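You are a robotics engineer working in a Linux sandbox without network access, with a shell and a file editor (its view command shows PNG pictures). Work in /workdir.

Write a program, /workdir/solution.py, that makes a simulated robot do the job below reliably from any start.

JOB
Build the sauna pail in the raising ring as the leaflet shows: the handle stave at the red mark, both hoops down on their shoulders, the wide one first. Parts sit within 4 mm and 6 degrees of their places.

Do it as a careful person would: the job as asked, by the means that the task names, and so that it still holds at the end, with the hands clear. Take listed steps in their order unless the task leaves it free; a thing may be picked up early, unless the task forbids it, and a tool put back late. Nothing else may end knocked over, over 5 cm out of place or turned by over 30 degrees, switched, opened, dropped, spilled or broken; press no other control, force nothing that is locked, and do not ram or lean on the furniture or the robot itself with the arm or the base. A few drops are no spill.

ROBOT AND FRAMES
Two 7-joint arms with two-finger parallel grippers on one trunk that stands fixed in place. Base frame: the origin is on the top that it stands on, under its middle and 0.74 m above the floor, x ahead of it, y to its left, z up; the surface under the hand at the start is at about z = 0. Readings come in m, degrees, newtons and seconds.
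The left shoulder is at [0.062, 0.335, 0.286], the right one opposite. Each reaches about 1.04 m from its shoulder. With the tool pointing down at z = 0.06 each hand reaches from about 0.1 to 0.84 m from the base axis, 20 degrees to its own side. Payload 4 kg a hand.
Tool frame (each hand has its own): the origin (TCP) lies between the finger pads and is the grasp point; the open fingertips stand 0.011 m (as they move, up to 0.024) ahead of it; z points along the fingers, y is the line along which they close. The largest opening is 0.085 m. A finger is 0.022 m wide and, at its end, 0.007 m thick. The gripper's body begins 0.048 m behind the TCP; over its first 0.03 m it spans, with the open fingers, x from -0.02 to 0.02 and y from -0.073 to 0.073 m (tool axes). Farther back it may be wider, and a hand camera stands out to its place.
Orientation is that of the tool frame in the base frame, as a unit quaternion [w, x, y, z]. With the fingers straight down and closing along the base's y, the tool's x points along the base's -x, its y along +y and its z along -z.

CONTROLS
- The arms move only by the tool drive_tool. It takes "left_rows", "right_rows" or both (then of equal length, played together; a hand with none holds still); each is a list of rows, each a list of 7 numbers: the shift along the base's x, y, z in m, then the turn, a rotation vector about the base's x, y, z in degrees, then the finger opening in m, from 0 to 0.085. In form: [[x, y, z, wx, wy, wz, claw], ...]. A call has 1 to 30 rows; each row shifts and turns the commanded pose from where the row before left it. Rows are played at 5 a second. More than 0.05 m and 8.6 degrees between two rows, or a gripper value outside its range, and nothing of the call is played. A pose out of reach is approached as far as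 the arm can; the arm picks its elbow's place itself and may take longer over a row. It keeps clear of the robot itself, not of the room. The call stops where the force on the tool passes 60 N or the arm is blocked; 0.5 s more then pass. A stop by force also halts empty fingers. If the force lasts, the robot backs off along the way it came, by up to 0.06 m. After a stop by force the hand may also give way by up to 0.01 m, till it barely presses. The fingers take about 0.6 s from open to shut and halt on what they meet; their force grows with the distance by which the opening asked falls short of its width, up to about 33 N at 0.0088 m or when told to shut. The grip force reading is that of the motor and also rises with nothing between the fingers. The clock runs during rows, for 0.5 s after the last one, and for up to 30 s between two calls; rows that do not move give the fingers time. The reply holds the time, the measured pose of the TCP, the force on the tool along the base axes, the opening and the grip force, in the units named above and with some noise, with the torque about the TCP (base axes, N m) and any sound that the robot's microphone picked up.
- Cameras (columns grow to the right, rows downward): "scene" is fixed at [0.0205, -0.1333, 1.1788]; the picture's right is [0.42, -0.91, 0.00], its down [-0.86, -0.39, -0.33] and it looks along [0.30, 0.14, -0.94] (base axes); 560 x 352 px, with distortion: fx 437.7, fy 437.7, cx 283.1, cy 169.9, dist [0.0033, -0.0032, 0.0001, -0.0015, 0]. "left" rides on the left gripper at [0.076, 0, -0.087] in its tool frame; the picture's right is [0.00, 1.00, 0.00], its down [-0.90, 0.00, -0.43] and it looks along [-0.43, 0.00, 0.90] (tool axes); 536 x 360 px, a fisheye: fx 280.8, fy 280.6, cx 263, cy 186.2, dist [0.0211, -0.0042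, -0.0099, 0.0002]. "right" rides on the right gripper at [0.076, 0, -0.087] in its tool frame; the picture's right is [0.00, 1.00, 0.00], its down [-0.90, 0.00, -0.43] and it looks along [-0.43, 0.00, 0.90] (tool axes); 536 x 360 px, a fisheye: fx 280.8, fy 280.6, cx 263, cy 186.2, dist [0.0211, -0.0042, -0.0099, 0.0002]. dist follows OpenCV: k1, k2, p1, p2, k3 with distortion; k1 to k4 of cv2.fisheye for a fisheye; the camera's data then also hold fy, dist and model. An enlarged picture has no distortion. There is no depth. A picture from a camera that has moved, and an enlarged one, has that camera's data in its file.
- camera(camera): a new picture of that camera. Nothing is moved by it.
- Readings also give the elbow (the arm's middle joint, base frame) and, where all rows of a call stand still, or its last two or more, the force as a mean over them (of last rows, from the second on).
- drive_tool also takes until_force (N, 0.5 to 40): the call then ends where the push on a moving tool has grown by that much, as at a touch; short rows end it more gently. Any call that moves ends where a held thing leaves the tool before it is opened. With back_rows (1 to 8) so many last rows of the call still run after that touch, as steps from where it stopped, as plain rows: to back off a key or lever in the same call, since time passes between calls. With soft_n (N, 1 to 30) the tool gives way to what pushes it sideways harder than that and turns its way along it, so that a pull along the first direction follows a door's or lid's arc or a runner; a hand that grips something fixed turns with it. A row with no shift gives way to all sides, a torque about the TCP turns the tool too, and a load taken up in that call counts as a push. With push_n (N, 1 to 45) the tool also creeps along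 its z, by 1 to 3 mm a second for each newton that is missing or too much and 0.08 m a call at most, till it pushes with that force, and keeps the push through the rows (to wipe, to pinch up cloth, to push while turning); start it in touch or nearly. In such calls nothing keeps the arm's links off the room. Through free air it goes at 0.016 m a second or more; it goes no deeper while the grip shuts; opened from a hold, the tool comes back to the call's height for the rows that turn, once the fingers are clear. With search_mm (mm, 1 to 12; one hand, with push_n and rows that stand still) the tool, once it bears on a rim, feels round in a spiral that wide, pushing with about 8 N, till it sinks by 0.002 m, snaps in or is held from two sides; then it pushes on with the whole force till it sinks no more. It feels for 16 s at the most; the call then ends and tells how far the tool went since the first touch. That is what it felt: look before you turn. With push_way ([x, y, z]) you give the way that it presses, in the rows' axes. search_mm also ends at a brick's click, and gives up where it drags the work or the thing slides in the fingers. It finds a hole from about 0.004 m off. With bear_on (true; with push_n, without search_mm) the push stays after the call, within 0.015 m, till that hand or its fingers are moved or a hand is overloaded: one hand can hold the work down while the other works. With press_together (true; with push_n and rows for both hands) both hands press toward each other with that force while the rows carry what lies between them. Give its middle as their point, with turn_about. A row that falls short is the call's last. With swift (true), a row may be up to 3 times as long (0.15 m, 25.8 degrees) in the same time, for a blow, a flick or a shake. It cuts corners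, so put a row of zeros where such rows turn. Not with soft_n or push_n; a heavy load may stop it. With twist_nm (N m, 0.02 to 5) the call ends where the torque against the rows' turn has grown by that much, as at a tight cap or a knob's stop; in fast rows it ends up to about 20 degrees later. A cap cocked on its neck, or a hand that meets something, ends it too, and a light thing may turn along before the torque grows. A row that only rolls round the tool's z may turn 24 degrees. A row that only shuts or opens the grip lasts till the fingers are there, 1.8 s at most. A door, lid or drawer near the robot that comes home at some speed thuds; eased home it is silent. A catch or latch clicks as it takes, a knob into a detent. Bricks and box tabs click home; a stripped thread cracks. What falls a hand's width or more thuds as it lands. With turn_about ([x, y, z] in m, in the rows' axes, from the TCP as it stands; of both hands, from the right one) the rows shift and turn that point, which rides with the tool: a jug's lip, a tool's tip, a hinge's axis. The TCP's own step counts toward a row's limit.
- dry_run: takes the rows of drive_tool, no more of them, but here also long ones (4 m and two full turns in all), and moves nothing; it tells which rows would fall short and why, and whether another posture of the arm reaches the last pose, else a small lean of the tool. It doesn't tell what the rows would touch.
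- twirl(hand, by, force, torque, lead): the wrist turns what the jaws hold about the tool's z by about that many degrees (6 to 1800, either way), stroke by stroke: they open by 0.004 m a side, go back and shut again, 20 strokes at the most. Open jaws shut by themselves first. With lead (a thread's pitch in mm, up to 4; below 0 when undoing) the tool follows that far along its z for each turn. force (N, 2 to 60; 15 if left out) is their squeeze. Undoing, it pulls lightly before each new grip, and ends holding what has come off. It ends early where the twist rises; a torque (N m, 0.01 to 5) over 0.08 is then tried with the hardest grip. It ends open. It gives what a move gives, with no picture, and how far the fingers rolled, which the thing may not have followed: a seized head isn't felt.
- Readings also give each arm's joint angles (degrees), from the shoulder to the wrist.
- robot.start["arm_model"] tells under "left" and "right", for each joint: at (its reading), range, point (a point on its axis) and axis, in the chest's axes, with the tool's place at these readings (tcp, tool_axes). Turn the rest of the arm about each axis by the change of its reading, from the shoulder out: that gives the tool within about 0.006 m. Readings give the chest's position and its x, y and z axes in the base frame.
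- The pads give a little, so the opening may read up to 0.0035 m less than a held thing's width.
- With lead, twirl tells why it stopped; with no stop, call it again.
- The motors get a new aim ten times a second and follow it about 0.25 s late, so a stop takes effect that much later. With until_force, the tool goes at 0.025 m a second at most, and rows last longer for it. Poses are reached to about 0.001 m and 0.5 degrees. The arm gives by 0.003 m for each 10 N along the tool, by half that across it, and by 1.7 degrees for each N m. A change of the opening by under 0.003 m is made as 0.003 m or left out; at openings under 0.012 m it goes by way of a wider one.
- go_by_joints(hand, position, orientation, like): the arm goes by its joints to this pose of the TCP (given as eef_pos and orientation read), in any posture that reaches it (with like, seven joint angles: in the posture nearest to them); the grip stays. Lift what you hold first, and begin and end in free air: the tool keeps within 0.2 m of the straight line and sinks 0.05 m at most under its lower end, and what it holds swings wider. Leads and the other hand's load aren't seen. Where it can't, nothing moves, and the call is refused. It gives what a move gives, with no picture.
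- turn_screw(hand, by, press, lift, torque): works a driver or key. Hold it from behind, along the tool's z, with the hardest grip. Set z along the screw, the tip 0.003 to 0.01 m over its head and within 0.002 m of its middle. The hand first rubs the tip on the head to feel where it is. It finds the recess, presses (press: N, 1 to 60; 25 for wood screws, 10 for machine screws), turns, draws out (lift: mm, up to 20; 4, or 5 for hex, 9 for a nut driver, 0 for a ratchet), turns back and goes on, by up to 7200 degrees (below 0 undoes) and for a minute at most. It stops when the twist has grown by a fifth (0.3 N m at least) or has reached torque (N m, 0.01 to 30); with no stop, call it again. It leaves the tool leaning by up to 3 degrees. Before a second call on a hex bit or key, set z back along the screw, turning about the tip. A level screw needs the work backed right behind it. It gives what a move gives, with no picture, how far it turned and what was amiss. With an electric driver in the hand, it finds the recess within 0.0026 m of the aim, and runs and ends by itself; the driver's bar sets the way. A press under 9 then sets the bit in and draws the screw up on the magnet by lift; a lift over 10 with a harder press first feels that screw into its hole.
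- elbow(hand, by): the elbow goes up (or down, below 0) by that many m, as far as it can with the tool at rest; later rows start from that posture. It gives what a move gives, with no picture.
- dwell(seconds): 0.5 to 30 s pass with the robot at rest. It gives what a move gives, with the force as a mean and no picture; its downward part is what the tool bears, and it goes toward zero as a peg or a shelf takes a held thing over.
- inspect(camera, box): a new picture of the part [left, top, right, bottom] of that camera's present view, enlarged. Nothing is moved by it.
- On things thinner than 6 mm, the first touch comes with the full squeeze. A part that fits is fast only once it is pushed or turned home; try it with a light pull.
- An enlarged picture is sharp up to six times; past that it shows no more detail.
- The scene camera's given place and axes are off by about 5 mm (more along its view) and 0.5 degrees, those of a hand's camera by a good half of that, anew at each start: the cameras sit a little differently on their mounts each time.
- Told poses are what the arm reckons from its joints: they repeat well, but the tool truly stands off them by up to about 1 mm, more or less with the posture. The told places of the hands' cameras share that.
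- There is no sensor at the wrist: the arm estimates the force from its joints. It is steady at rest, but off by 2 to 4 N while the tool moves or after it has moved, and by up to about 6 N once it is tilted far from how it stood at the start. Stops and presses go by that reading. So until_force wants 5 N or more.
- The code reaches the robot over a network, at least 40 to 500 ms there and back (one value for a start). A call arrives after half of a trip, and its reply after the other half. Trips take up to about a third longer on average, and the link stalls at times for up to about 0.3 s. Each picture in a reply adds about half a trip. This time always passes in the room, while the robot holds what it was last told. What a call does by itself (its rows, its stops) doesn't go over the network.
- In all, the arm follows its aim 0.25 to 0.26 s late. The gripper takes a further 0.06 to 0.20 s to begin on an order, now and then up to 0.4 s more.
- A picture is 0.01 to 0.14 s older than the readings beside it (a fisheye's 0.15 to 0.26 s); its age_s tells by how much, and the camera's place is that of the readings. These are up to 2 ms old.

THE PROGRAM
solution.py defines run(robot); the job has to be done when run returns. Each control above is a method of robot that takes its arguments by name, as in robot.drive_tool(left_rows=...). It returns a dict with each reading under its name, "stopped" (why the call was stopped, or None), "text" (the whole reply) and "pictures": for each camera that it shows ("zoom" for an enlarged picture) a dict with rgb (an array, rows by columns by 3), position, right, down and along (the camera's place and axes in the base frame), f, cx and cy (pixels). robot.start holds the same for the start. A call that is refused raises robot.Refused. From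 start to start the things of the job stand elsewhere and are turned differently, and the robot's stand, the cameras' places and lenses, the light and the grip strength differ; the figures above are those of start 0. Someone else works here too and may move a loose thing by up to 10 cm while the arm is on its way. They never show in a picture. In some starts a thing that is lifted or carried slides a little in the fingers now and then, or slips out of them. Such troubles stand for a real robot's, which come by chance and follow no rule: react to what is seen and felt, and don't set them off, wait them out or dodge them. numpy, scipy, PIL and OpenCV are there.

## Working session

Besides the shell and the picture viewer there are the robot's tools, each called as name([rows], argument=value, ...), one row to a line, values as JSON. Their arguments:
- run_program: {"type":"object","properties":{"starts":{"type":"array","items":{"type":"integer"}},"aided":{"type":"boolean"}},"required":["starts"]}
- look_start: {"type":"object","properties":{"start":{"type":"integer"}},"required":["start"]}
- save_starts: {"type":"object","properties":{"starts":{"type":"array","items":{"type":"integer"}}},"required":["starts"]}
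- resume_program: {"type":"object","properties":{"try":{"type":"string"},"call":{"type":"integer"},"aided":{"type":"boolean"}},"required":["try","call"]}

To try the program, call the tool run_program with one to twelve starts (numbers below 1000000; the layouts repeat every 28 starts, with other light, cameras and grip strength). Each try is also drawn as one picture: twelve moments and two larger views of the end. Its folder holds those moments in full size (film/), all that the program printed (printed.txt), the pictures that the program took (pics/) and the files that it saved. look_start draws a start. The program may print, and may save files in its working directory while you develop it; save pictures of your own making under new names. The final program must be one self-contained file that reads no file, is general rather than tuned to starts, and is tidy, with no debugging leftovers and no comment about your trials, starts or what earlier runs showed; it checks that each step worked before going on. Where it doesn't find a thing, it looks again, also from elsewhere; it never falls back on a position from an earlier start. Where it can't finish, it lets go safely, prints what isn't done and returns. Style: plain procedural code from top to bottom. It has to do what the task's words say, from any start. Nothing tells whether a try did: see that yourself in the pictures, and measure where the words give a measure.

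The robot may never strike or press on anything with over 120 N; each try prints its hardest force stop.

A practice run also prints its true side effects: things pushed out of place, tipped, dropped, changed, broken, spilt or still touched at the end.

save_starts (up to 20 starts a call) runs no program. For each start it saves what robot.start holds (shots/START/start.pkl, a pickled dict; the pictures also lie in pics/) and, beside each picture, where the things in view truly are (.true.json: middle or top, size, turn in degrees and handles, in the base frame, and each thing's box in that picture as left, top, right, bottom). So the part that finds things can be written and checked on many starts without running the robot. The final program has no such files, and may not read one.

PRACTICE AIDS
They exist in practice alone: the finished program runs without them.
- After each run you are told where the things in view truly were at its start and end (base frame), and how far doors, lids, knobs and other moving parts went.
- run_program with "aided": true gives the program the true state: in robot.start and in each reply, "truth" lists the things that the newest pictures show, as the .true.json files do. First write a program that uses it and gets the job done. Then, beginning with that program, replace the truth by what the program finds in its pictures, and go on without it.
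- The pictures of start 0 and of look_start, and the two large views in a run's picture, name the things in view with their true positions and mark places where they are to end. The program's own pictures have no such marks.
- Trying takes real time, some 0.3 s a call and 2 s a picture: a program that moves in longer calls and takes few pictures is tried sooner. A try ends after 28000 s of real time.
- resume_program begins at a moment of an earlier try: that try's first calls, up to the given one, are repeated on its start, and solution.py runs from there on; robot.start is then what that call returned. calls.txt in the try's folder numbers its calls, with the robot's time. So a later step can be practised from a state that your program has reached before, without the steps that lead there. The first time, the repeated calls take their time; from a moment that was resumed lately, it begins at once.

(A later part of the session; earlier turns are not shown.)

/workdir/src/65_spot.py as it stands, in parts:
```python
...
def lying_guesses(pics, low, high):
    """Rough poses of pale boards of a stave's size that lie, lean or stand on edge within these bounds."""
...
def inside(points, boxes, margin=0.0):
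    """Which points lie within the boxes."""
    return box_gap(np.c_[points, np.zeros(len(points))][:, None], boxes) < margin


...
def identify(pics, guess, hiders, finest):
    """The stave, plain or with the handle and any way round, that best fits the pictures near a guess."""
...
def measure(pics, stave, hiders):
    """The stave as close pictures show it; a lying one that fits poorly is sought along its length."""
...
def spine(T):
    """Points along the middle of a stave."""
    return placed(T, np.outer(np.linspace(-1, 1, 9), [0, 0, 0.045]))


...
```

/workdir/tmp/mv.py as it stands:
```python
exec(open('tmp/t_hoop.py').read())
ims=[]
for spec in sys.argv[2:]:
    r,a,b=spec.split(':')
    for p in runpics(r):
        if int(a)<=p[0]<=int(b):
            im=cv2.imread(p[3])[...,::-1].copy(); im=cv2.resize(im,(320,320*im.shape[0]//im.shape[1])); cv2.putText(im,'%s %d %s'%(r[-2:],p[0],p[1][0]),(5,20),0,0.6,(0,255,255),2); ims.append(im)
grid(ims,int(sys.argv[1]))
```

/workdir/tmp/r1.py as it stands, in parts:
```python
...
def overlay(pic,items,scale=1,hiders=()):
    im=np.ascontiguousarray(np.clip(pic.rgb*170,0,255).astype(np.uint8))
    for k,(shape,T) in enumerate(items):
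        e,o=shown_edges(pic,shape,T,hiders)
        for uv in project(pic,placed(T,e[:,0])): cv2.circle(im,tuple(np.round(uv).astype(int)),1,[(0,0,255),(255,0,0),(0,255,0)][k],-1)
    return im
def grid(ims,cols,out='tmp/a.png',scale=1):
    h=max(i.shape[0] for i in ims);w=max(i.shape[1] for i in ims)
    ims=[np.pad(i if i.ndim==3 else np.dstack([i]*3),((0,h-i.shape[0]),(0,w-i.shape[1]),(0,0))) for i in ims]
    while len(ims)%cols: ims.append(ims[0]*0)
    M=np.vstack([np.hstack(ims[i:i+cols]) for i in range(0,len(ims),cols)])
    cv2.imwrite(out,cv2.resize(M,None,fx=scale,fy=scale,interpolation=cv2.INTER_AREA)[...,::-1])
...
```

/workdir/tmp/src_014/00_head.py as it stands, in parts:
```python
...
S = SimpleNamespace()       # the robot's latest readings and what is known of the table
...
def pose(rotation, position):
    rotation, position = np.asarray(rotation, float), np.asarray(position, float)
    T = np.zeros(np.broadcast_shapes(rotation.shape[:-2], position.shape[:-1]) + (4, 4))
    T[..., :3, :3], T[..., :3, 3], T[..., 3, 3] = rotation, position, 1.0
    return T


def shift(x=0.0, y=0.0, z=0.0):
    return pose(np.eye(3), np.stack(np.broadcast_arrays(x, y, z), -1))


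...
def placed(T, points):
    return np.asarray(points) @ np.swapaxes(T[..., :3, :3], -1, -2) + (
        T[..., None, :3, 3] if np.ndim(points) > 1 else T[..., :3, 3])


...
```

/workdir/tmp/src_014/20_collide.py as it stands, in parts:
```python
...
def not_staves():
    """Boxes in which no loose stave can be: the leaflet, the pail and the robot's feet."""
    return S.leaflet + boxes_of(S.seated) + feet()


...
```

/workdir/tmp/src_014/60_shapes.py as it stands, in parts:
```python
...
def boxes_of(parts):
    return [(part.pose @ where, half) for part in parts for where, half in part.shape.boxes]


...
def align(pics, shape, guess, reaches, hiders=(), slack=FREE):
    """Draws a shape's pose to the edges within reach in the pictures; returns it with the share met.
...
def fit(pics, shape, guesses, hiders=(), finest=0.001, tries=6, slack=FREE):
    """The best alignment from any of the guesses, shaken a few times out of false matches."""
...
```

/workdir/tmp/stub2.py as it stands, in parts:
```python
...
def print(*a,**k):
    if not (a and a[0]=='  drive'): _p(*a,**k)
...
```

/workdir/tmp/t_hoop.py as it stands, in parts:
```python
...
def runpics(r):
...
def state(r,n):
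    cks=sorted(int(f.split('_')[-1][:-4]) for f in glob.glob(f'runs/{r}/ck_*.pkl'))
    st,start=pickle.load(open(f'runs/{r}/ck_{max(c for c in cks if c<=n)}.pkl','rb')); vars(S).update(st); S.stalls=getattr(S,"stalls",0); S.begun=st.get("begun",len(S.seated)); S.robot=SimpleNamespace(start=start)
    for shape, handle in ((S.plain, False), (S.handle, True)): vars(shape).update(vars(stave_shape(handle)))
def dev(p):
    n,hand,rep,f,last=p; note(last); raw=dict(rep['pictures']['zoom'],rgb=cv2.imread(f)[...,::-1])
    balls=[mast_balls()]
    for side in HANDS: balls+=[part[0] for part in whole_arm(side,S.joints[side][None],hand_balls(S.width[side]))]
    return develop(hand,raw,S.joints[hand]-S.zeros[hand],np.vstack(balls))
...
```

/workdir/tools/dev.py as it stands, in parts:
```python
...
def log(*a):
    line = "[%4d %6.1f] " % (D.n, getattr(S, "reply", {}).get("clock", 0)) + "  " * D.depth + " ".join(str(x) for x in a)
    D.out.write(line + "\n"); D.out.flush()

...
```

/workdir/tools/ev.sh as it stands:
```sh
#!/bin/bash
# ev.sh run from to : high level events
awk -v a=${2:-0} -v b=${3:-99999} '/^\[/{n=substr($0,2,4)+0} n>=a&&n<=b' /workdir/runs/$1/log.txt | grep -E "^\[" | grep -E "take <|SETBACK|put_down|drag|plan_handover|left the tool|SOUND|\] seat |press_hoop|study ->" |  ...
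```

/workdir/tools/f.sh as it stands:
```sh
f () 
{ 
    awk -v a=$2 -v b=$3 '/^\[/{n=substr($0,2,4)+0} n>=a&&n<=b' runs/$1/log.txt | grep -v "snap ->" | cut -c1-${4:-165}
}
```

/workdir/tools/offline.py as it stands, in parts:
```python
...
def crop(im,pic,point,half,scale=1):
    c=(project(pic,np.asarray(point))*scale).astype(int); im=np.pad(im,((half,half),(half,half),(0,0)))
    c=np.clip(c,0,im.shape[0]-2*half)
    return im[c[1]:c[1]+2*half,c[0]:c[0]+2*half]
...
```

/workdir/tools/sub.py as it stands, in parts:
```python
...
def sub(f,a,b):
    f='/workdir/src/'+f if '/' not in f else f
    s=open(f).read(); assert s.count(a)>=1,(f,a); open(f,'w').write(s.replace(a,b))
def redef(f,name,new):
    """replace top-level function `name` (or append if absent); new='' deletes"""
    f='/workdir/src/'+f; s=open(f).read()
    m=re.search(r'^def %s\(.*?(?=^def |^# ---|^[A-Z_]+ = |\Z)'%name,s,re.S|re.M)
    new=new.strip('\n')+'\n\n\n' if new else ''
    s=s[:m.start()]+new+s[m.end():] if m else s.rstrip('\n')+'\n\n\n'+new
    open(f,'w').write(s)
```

```bash
cd /workdir; sed -i 's/vars(S).update(st);/S.missed=[]; vars(S).update(st);/' tmp/t_hoop.py; grep -c missed src/*.py; for s in 85 86 87 88 90 91 92 93 94 96; do echo == $s; grep -E "SETBACK|SOUND|left the tool" runs/014_start$s/log.txt | sed -E 's/ +/ /g; s/stopped in row.*left the tool.*/LEFT TOOL/' | cut -c1-150; done; cat tools/dev.py | head -120; cat tools/traces.py
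```

```text
src/00_head.py:0
src/10_arms.py:0
src/20_collide.py:0
src/30_move.py:0
src/40_pictures.py:0
src/50_ring.py:0
src/60_shapes.py:0
src/65_spot.py:0
src/70_take.py:4
src/75_seat.py:0
src/80_hoops.py:0
src/90_run.py:1
== 85
== 86
== 87
== 88
[ 213 667.7] !!SETBACK in take a part is no longer where it was measured
== 90
[ 207 633.7] drive r [ 0. 0. 139.2] [0. 0. 0.] claw 0.0 {'until_force': 25} F [-1.9, 0.9, 0.1] w 0.0224 LEFT TOOL
[ 207 635.3] !!SETBACK in take the right hand did not lift its part
== 91
== 92
[ 528 1740.0] !!SETBACK in take a part is no longer where it was measured
== 93
== 94
[ 345 1037.3] drive r [ 0. 0. 140.6] [0. 0. 0.] claw 0.0 {'until_force': 25} F [-1.5, -1.2, -0.7] w 0.0259 LEFT TOOL
[ 345 1038.6] !!SETBACK in take the right hand did not lift its part
== 96
[ 431 1225.8] !!SETBACK in study a stave is not where it was seen


# ================================================================ development wrapper
import pickle, os, traceback, copy
D = SimpleNamespace(calls=[], n=0, depth=0, out=None, truth={}, offline=False, start=None)
RESUME = None
np.set_printoptions(precision=4, suppress=True, linewidth=200)

def log(*a):
    line = "[%4d %6.1f] " % (D.n, getattr(S, "reply", {}).get("clock", 0)) + "  " * D.depth + " ".join(str(x) for x in a)
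    D.out.write(line + "\n"); D.out.flush()

def slim(reply):
    r = dict(reply)
    if r.get("pictures"):
        r["pictures"] = {k: {a: b for a, b in v.items() if a != "rgb"} for k, v in r["pictures"].items()}
    return r

class Spy:
    def __init__(self, robot, start):
        self.robot, self.start, self.Refused = robot, start, robot.Refused
    def __getattr__(self, name):
        def call(**kw):
            if S.reply["clock"] > CLOCK: log("CLOCK CAP"); raise Enough()
            try:
                reply = getattr(self.robot, name)(**kw)
            except self.Refused as e:
                D.n += 1; D.calls.append((name, kw, str(e))); log("REFUSED", name, e); raise
            D.n += 1
            D.calls.append((name, kw, slim(reply)))
            if reply.get("truth"): D.truth = reply["truth"]
            if name == "drive_tool":
                for h in HANDS:
                    if h + "_rows" in kw:
                        s = np.array(kw[h + "_rows"])
                        log("drive", h[0], (s[:, :3].sum(0) * 1000).round(1), s[:, 3:6].sum(0).round(1), "claw", s[-1, 6], {k: v for k, v in kw.items() if "rows" not in k or k == "back_rows"} or "",
                            "F", reply[h + "_contact_force"], "w", reply[h + "_grip_width"], reply["stopped"] or "")
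            elif reply.get("stopped"): log(name, "STOPPED", reply["stopped"])
            text = reply.get("text", "")
            for word in ("thud", "click", "crack", "sound", "heard"):
                if word in text: log("SOUND", [l for l in text.split("\n") if word in l]); break
            return reply
        return call

def true_off(T, shape):
    if not D.truth: return ""
    c = placed(T, [0, 0, 0.036 if shape is S.handle else 0])
    t = min(D.truth, key=lambda t: np.linalg.norm(t["centre"] - c))
    return "truth %s %s tilt %s (mine %.0f)" % (t["name"], ((t["centre"] - c) * 1000).round(0), t.get("tilt"), np.degrees(np.arccos(T[2, 2])))

def brief(x):
    if isinstance(x, SimpleNamespace):
        if hasattr(x, "rgb"): return "pic"
        if hasattr(x, "shape") and getattr(x, "pose", None) is not None:
            return "<%s %s z%.2f>" % ("handle" if x.shape is S.handle else "stave" if x.shape is S.plain else "part", x.pose[:3, 3].round(3), x.pose[2, 2])
        if hasattr(x, "hold"): return "<plan %s open %.3f cost %.1f %s>" % (x.hand, x.opening, x.cost, "direct" if getattr(x, "direct", 0) else "")
        return "ns"
    if isinstance(x, (list, tuple)): return "[" + ",".join(brief(y) for y in x[:4]) + "]"
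    if isinstance(x, np.ndarray): return "array" if x.size > 7 else str(x)
    if isinstance(x, (float, np.floating)): return "%.4f" % x
    return str(x)[:40]

def traced(name, after=None, quiet=False):
    inner = globals().get(name)
    if inner is None: return
    def outer(*a, **k):
        if not quiet: log(name, *map(brief, a))
        D.depth += 1; t0 = time.process_time()
        try:
            r = inner(*a, **k)
        except Setback as e:
            if not getattr(e, "told", 0): e.told = 1; log("!!SETBACK in", name, e)
            raise
        finally:
            D.depth -= 1
        if after: log(name, "->", after(r, *a), "(%.1fs)" % (time.process_time() - t0))
        return r
    globals()[name] = outer

def checkpoint():
    if not D.offline:
        state = {k: v for k, v in vars(S).items() if k not in ("robot", "ring_pics")}
        pickle.dump((state, D.start), open("ck_%d.pkl" % D.n, "wb")); pickle.dump(D.calls, open("calls.pkl", "wb"))
    log("CHECKPOINT seated", len(S.seated), "hoops", S.hoops_on)

def world(*a):
    return "\n" + "\n".join("      %s %.2f %s" % (brief(p), getattr(p, "share", 0), true_off(p.pose, p.shape)) for p in S.loose + S.hoops[S.hoops_on:] + list(S.racks.values()) if p.pose is not None)

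exec(open("/workdir/tools/traces.py").read()) if os.path.exists("/workdir/tools/traces.py") else print("no traces")
_run = run

def run(robot):
    D.out = open(os.devnull if D.offline else "log.txt", "w") if D.out is None else D.out
    D.truth = robot.start.get("truth")
    try:
        if RESUME:
            state, D.start = pickle.load(open(RESUME, "rb")); vars(S).update(state)
            D.n = int(RESUME.split("_")[-1][:-4]); S.robot = Spy(robot, D.start); D.calls.append(("resume", RESUME, slim(robot.start)))
            note(robot.start); resumed()
        else:
            D.start = slim(robot.start); D.start["pictures"] = {k: dict(v, rgb=np.zeros(v["rgb"].shape[:2] + (0,))) for k, v in robot.start["pictures"].items()}
            D.calls.append(("start", None, D.start)); _run(Spy(robot, robot.start))
    except Enough:
        pass
    except Exception:
        log(traceback.format_exc()); print(traceback.format_exc()[-600:])
        if D.offline: raise
    finally:
        if not D.offline: pickle.dump(D.calls, open("calls.pkl", "wb"))
    print("seated", len(S.seated), "hoops", S.hoops_on, "setbacks", S.stalls, "clock", S.reply["clock"], "calls", D.n)
LIMIT = 12
CLOCK = 4500
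class Enough(BaseException): pass
for _n in "take drag take_hoop slip_over hand_over seat put_down free_hands find_ring press_hoop check_pail".split(): traced(_n)
traced("survey", world)
traced("calibrate", lambda r, *a: "%.2f mm %s" % (r * 1000, S.ring[:2, 3]))
traced("study", lambda r, hand, s: brief(s) + " %.2f " % s.share + true_off(s.pose, s.shape))
traced("next_stave", lambda r: brief(r), True)
traced("plan_handover", lambda r, *a: r is not None, True)
traced("fit", lambda r, pics, shape, *a: "%.2f %s" % (r[1], true_off(r[0], shape)), True) if 0 else None
traced("check_grip", lambda r, hand, *a: "%.1f mm %.1f deg " % (r[0] * 1000, r[1]) + true_off(S.tool[hand] @ S.held[hand].grip, S.held[hand].shape))
traced("stands", lambda r, s, *a: "%s %s" % (r, true_off(s.pose, s.shape)), True)
traced("find_askew", lambda r, s, *a: "%s %.2f %s" % (r, s.share, true_off(s.pose, s.shape)))
traced("snap", lambda r, hand, *a: hand, True)
_add_stave = add_stave
def add_stave():
    checkpoint()
    if len(S.seated) >= LIMIT: raise Enough()
    _add_stave()
def resumed():
    S.ring_pics = [0]; S.stock_taken = True; S.stalls = 0; upgrade(); build(); withdraw()
def upgrade():
    S.begun = getattr(S, "begun", len(S.seated))
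    for shape, handle in ((S.plain, False), (S.handle, True)): vars(shape).update(vars(stave_shape(handle)))
_add_hoop = add_hoop
def add_hoop():
    checkpoint(); _add_hoop()
traced("find_on_pail", lambda r, hoop, *a: ("None " if r is None else "z %.4f tilt %.0f " % (r[2, 3], np.degrees(np.arccos(r[2, 2])))) + str([(t["name"], t["centre"], t.get("tilt")) for t in D.truth or [] if "hoop" in t["name"]]))
```

```bash
cd /workdir; tools/ev.sh 014_start88 200 275 150; tools/ev.sh 014_start92 515 600 150; tools/ev.sh 014_start96 420 490 150; . tools/f.sh; f 014_start96 424 431; python3 tmp/mv.py 5 014_start88:207:213 014_start92:522:528 014_start96:426:431
```

```text
[ 209 651.2] study -> <stave [ 0.217 -0.023 0.019] z0.05> 0.47 truth pail stave [ 8. 3. -12.] tilt 95 (mine 87) (4.0s)
[ 209 651.2] take <stave [ 0.217 -0.023 0.019] z0.05> <plan right open 0.060 cost 1.3 > 
[ 213 667.7] !!SETBACK in take a part is no longer where it was measured
[ 241 803.5] study -> <stave [ 0.225 -0.021 0.007] z-0.02> 0.66 truth pail stave [-0. 1. -0.] tilt 95 (mine 91) (3.8s)
[ 241 803.5] take <stave [ 0.225 -0.021 0.007] z-0.02> <plan left open 0.060 cost 1.5 > 
[ 248 831.7] plan_handover -> True (0.6s)
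[ 259 862.1] seat right
[ 525 1728.4] study -> <stave [0.215 0.183 0.038] z0.60> 0.43 truth pail stave [-14. 2. -31.] tilt 95 (mine 53) (3.4s)
[ 525 1728.4] take <stave [0.215 0.183 0.038] z0.60> <plan right open 0.059 cost 2.7 > 
[ 528 1740.0] !!SETBACK in take a part is no longer where it was measured
[ 553 1834.6] study -> <stave [0.202 0.185 0.007] z-0.02> 0.80 truth pail stave [-1. 0. -0.] tilt 95 (mine 91) (3.7s)
[ 553 1834.6] take <stave [0.202 0.185 0.007] z-0.02> <plan right open 0.060 cost 3.3 > 
[ 560 1863.0] plan_handover -> True (0.3s)
[ 570 1887.4] seat left
[ 598 1963.9] take <part [0.449 0.329 0.01 ] z1.00> <plan left open 0.026 cost -0.4 > 
[ 431 1225.8] !!SETBACK in study a stave is not where it was seen
[ 456 1345.3] study -> <stave [0.361 0.569 0.03 ] z0.40> 0.78 truth pail stave [-0. -1. 0.] tilt 63 (mine 67) (2.9s)
[ 456 1345.3] take <stave [0.361 0.569 0.03 ] z0.40> <plan left open 0.059 cost -1.3 > 
[ 463 1371.8] plan_handover -> True (0.4s)
[ 474 1401.6] seat right
[ 425 1203.3]     stands 8 0.66
[ 425 1203.3]   stands -> True truth pail stave [-1.  0.  1.] tilt 0 (mine 4) (0.0s)
[ 425 1203.3] CHECKPOINT seated 9 hoops 0
[ 425 1203.3] next_stave -> [<stave [0.461 0.282 0.035] z0.54>,<plan left open 0.060 cost 0.3 >] (7.0s)
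[ 425 1203.3] study left <stave [0.461 0.282 0.035] z0.54>
[ 431 1225.8]   !!SETBACK in study a stave is not where it was seen
[ 431 1225.8] free_hands
[ 431 1225.8] check_pail
```

View /workdir/tmp/a.png

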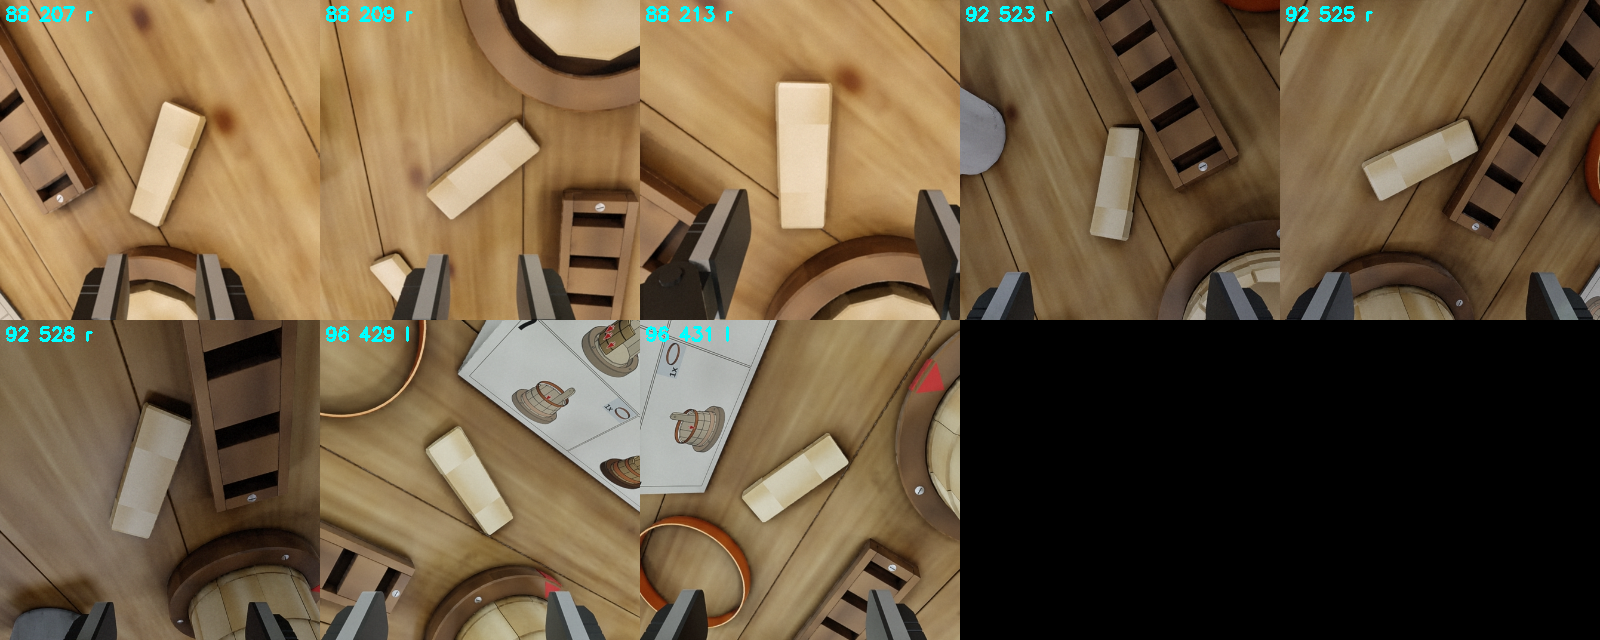

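```bash
cd /workdir; cat tmp/t_id2.py; cat tools/sub.py
```

```text
exec(open('tmp/t_hoop.py').read())
import re
for r in sys.argv[1:]:
  P=runpics(r)
  for L in open(f'runs/{r}/log.txt'):
    if 'study ->' not in L: continue
    n=int(L[1:5]); state(r,n)
    m=re.search(r'\[([^\[]*?)\] z(\S+)> (\S+) truth',L); p=np.array(m[1].split(),float)
    if not S.loose: continue
    stave=min(S.loose,key=lambda s:np.linalg.norm(s.pose[:3,3]-p))
    if np.linalg.norm(stave.pose[:3,3]-p)>0.03: continue
    pics=[dev(q) for q in [q for q in P if q[0]<=n][-2:]]
    hiders=not_staves()+boxes_of([o for o in S.loose if o is not stave])
    tr=[t for t in [q for q in P if q[0]<=n][-1][2]['truth'] if 'stave' in t['name']]; t=min(tr,key=lambda t:np.linalg.norm(np.array(t['centre'])-p))
    s=identify(pics,stave.pose,hiders,0.001); c=placed(s.pose,[0,0,0.036*(s.shape is S.handle)])
    print(r,n,'old',m[3],'new %.2f'%s.share,((t['centre']-c)*1000).round(0),'tilt %.1f'%np.degrees(np.arccos(s.pose[2,2])))
import re
def sub(f,a,b):
    f='/workdir/src/'+f if '/' not in f else f
    s=open(f).read(); assert s.count(a)>=1,(f,a); open(f,'w').write(s.replace(a,b))
def redef(f,name,new):
    """replace top-level function `name` (or append if absent); new='' deletes"""
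    f='/workdir/src/'+f; s=open(f).read()
    m=re.search(r'^def %s\(.*?(?=^def |^# ---|^[A-Z_]+ = |\Z)'%name,s,re.S|re.M)
    new=new.strip('\n')+'\n\n\n' if new else ''
    s=s[:m.start()]+new+s[m.end():] if m else s.rstrip('\n')+'\n\n\n'+new
    open(f,'w').write(s)
```

```bash
cd /workdir; cat > tmp/e3.py <<'E'
exec(open('tools/sub.py').read())
redef('65_spot.py','measure','''def measure(pics, stave, hiders):
    """The stave as close pictures show it; a lying one that fits poorly is sought along its length and afresh."""
    seen = identify(pics, stave.pose, hiders, 0.001)
    if seen.share > 0.6 or abs(seen.pose[2, 2]) > 0.9:
        return seen
    slid, _ = fit(pics, seen.shape, seen.pose @ shift(z=np.arange(-0.048, 0.05, 0.008)), hiders, tries=0)
    fresh = [guess for guess in lying_guesses(pics, stave.pose[:2, 3] - 0.04, stave.pose[:2, 3] + 0.04)
             if inside(spine(guess), hiders, 0.002).mean() < 0.4]
    return max([seen] + [identify(pics, guess, hiders, 0.001) for guess in [slid] + fresh[:2]],
               key=lambda one: one.share)
''')
E
python3 tmp/e3.py; cat > tmp/t_id3.py <<'E'
exec(open('tmp/t_hoop.py').read())
for r,n,p in (('014_start88',209,[0.217,-0.023,0.019]),('014_start92',525,[0.215,0.183,0.038]),('014_start96',431,[0.461,0.282,0.035]),('014_start97',495,None)):
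    P=runpics(r); state(r,n-1)
    if p is None:
        print([s.pose[:3,3] for s in S.loose]); os.system('grep -A3 "^.* 489 .*next_stave" runs/014_start97/log.txt'); continue
    stave=min(S.loose,key=lambda s:np.linalg.norm(s.pose[:3,3]-p))
    pics=[dev(q) for q in [q for q in P if q[0]<=n][-2:]]
    hiders=not_staves()+boxes_of([o for o in S.loose if o is not stave])
    tr=[t for t in [q for q in P if q[0]<=n][-1][2]['truth'] if 'stave' in t['name']]; t=min(tr,key=lambda t:np.linalg.norm(np.array(t['centre'])-p))
    t0=time.time(); s=measure(pics,stave,hiders); c=placed(s.pose,[0,0,0.036*(s.shape is S.handle)])
    print(r,n,stave.pose[:3,3],stave.share,'new %.2f'%s.share,((t['centre']-c)*1000).round(0),'tilt %.1f'%np.degrees(np.arccos(s.pose[2,2])),time.time()-t0)
E
OMP_NUM_THREADS=1 python3 tmp/t_id3.py
```

```text
[ 489 1343.7] next_stave -> [<stave [0.344 0.083 0.056] z0.87>,<plan right open 0.026 cost 4.6 direct>] (2.6s)
[ 489 1343.7] study right <stave [0.344 0.083 0.056] z0.87>
[ 493 1362.4]   snap -> right (0.0s)
[ 495 1365.5]   snap -> right (0.0s)
014_start88 209 [ 0.2248 -0.0201  0.0075] 0.665435605585858 new 0.45 [ 2.  0. -2.] tilt 94.0 2.190196990966797
014_start92 525 [0.2155 0.1827 0.0375] 0.43323817982637686 new 0.43 [-14.   2. -31.] tilt 53.1 1.8176803588867188
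014_start96 431 [0.4607 0.2821 0.0347] 0.41381388557672466 new 0.32 [  6.   1. -29.] tilt 54.9 1.4978516101837158
[array([0.3599, 0.0717, 0.0074]), array([0.2078, 0.3172, 0.007 ]), array([0.141 , 0.4395, 0.0078]), array([ 0.1686, -0.1636,  0.0108]), array([0.3439, 0.0832, 0.0556])]
```

```bash
cd /workdir; cat > tmp/t_id4.py <<'E'
exec(open('tmp/t_hoop.py').read())
ims=[]
for r,n,p in (('014_start88',209,[0.217,-0.023,0.019]),('014_start92',525,[0.215,0.183,0.038]),('014_start96',431,[0.461,0.282,0.035])):
    P=runpics(r); state(r,n-1)
    stave=min(S.loose,key=lambda s:np.linalg.norm(s.pose[:3,3]-p))
    pics=[dev(q) for q in [q for q in P if q[0]<=n][-2:]]
    hiders=not_staves()+boxes_of([o for o in S.loose if o is not stave])
    tr=[t for t in [q for q in P if q[0]<=n][-1][2]['truth'] if 'stave' in t['name']]; t=min(tr,key=lambda t:np.linalg.norm(np.array(t['centre'])-p))
    print(r,t, [ (pic.eye[:3,3].round(2)) for pic in pics])
    G=lying_guesses(pics, stave.pose[:2, 3] - 0.04, stave.pose[:2, 3] + 0.04)
    for g in G[:4]:
        s=identify(pics,g,hiders,0.001); print(' guess',g[:3,3],g[:3,2],'->',s.pose[:3,3],s.pose[:3,2],s.pose[2,0].round(1),'%.2f'%s.share,[round(align([pic],s.shape,s.pose,(0.002,0.0015,0.001),hiders)[1],2) for pic in pics],[round(align([pic],s.shape,s.pose,(0.002,0.0015,0.001),[])[1],2) for pic in pics])
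    s=identify(pics,G[0],hiders,0.001)
    ims+=[crop(overlay(pic,[(s.shape,s.pose)],2,hiders),pic,s.pose[:3,3],250,2) for pic in pics]
grid(ims,3)
E
OMP_NUM_THREADS=1 python3 tmp/t_id4.py
```

```text
014_start88 {'name': 'pail stave', 'centre': [0.225, -0.02, 0.007], 'size': [0.019, 0.043, 0.115], 'yaw': 179.0, 'tilt': 95, 'foot_top_z': [-0.008, 0.023]} [array([ 0.1 , -0.02,  0.32]), array([0.29, 0.09, 0.33])]
 guess [ 0.2238 -0.0211  0.006 ] [0.7934 0.6088 0.    ] -> [ 0.2243 -0.0182  0.009 ] [ 0.7858  0.6175 -0.0342] 1.0 0.40 [np.float64(0.51), np.float64(0.46)] [np.float64(0.51), np.float64(0.46)]
 guess [ 0.2251 -0.0131  0.0325] [-0.7647 -0.4415  0.4695] -> [ 0.225  -0.0188  0.0087] [0.7761 0.6304 0.0172] -1.0 0.45 [np.float64(0.64), np.float64(0.79)] [np.float64(0.64), np.float64(0.79)]
 guess [ 0.2448 -0.0031  0.006 ] [0.7934 0.6088 0.    ] -> [ 0.2382 -0.0076  0.0087] [0.7785 0.6276 0.0017] -1.0 0.32 [np.float64(0.42), np.float64(0.53)] [np.float64(0.42), np.float64(0.53)]
 guess [ 0.2076 -0.0247  0.0474] [0.3913 0.51   0.766 ] -> [ 0.2085 -0.0248  0.0428] [0.4597 0.5526 0.6952] -0.7 0.34 [np.float64(0.4), np.float64(0.39)] [np.float64(0.4), np.float64(0.39)]
014_start92 {'name': 'pail stave', 'centre': [0.201, 0.185, 0.007], 'size': [0.019, 0.043, 0.115], 'yaw': -85.0, 'tilt': 95, 'foot_top_z': [-0.008, 0.023]} [array([0.28, 0.07, 0.35]), array([0.09, 0.18, 0.35])]
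 guess [0.1995 0.1847 0.006 ] [0.6088 0.7934 0.    ] -> [0.2017 0.1847 0.0074] [ 0.5785  0.8153 -0.0249] -1.0 0.81 [np.float64(0.81), np.float64(0.73)] [np.float64(0.8), np.float64(0.8)]
 guess [0.1884 0.181  0.0398] [0.3056 0.7378 0.6018] -> [0.1886 0.1818 0.0368] [0.3035 0.752  0.5852] -0.8 0.28 [np.float64(0.12), np.float64(0.4)] [np.float64(0.13), np.float64(0.43)]
 guess [0.2138 0.186  0.0325] [-0.3379 -0.8157  0.4695] -> [0.2152 0.1826 0.0382] [-0.2648 -0.7552  0.5996] -0.8 0.42 [np.float64(0.51), np.float64(0.25)] [np.float64(0.53), np.float64(0.25)]
 guess [0.1761 0.1709 0.0474] [-0.51   -0.3913  0.766 ] -> [0.1755 0.1665 0.0479] [-0.516  -0.3386  0.7868] -0.6 0.24 [np.float64(0.09), np.float64(0.37)] [np.float64(0.1), np.float64(0.36)]
014_start96 {'name': 'pail stave', 'centre': [0.471, 0.282, 0.007], 'size': [0.019, 0.043, 0.115], 'yaw': 26.0, 'tilt': 95, 'foot_top_z': [-0.008, 0.023]} [array([0.47, 0.41, 0.36]), array([0.46, 0.15, 0.36])]
 guess [0.4717 0.2841 0.006 ] [0.3827 0.9239 0.    ] -> [0.4713 0.2821 0.0074] [-0.407  -0.9131 -0.0251] -1.0 0.81 [np.float64(0.79), np.float64(0.66)] [np.float64(0.74), np.float64(0.79)]
 guess [0.4752 0.301  0.0325] [0.2285 0.8529 0.4695] -> [0.475  0.3005 0.0311] [0.247  0.8481 0.4688] -0.9 0.20 [np.float64(0.38), np.float64(0.16)] [np.float64(0.33), np.float64(0.16)]
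 guess [0.4829 0.2962 0.0474] [-0.1664 -0.6209  0.766 ] -> [0.4822 0.2948 0.0464] [-0.1538 -0.5957  0.7884] -0.6 0.15 [np.float64(0.11), np.float64(0.3)] [np.float64(0.13), np.float64(0.3)]
 guess [0.4727 0.2738 0.0325] [0.4415 0.7647 0.4695] -> [0.4701 0.2789 0.0118] [-0.4054 -0.8999 -0.1609] -1.0 0.41 [np.float64(0.5), np.float64(0.57)] [np.float64(0.61), np.float64(0.65)]
```

View /workdir/tmp/a.png

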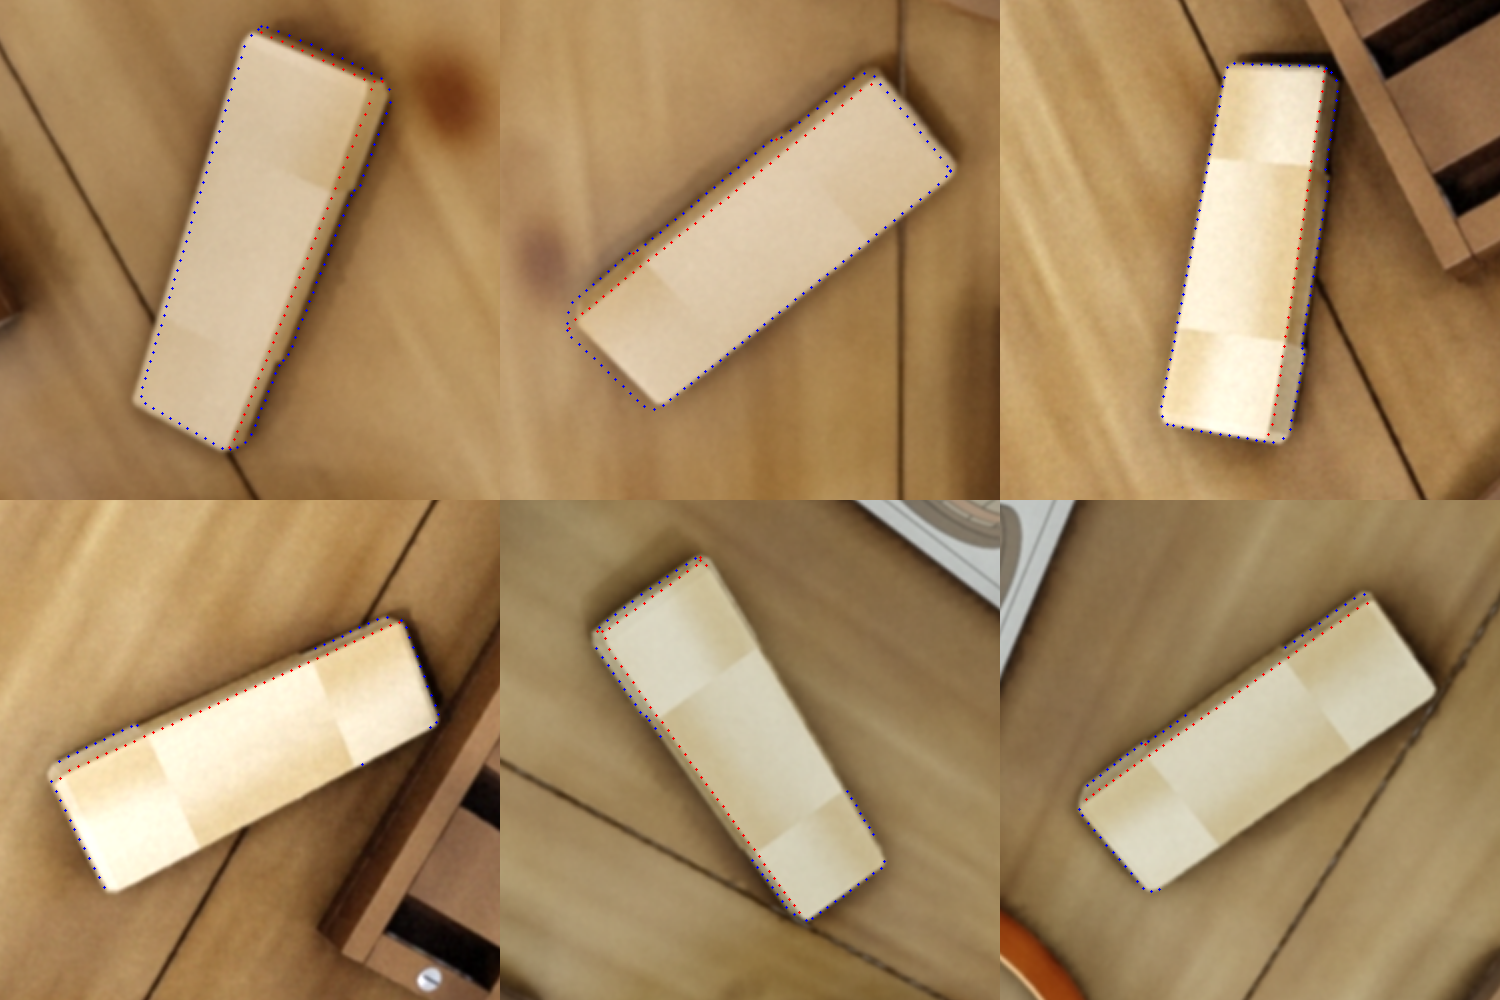

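```bash
cd /workdir; grep -n "log(" src/*.py | grep -v "np.log"; awk 'length>118{print FILENAME":"FNR": "length}' src/*.py; grep -n "lambda" src/*.py | wc -l; python3 -m pyflakes --version
```

```text
src/75_seat.py:201:    log("stands", stave.slot, "%.2f" % crown_share(stave, stave.pose, pics))
src/80_hoops.py:21:    log("hoop share", share)
src/80_hoops.py:110:    log("band score", "%.2f" % scores.max())
src/50_ring.py:95: 147
src/60_shapes.py:29: 122
src/60_shapes.py:45: 120
src/70_take.py:24: 120
src/70_take.py:71: 122
src/70_take.py:126: 121
src/70_take.py:176: 121
src/75_seat.py:224: 122
src/80_hoops.py:96: 125
src/80_hoops.py:107: 133
src/80_hoops.py:124: 126
11
python3.13: No module named pyflakes
```

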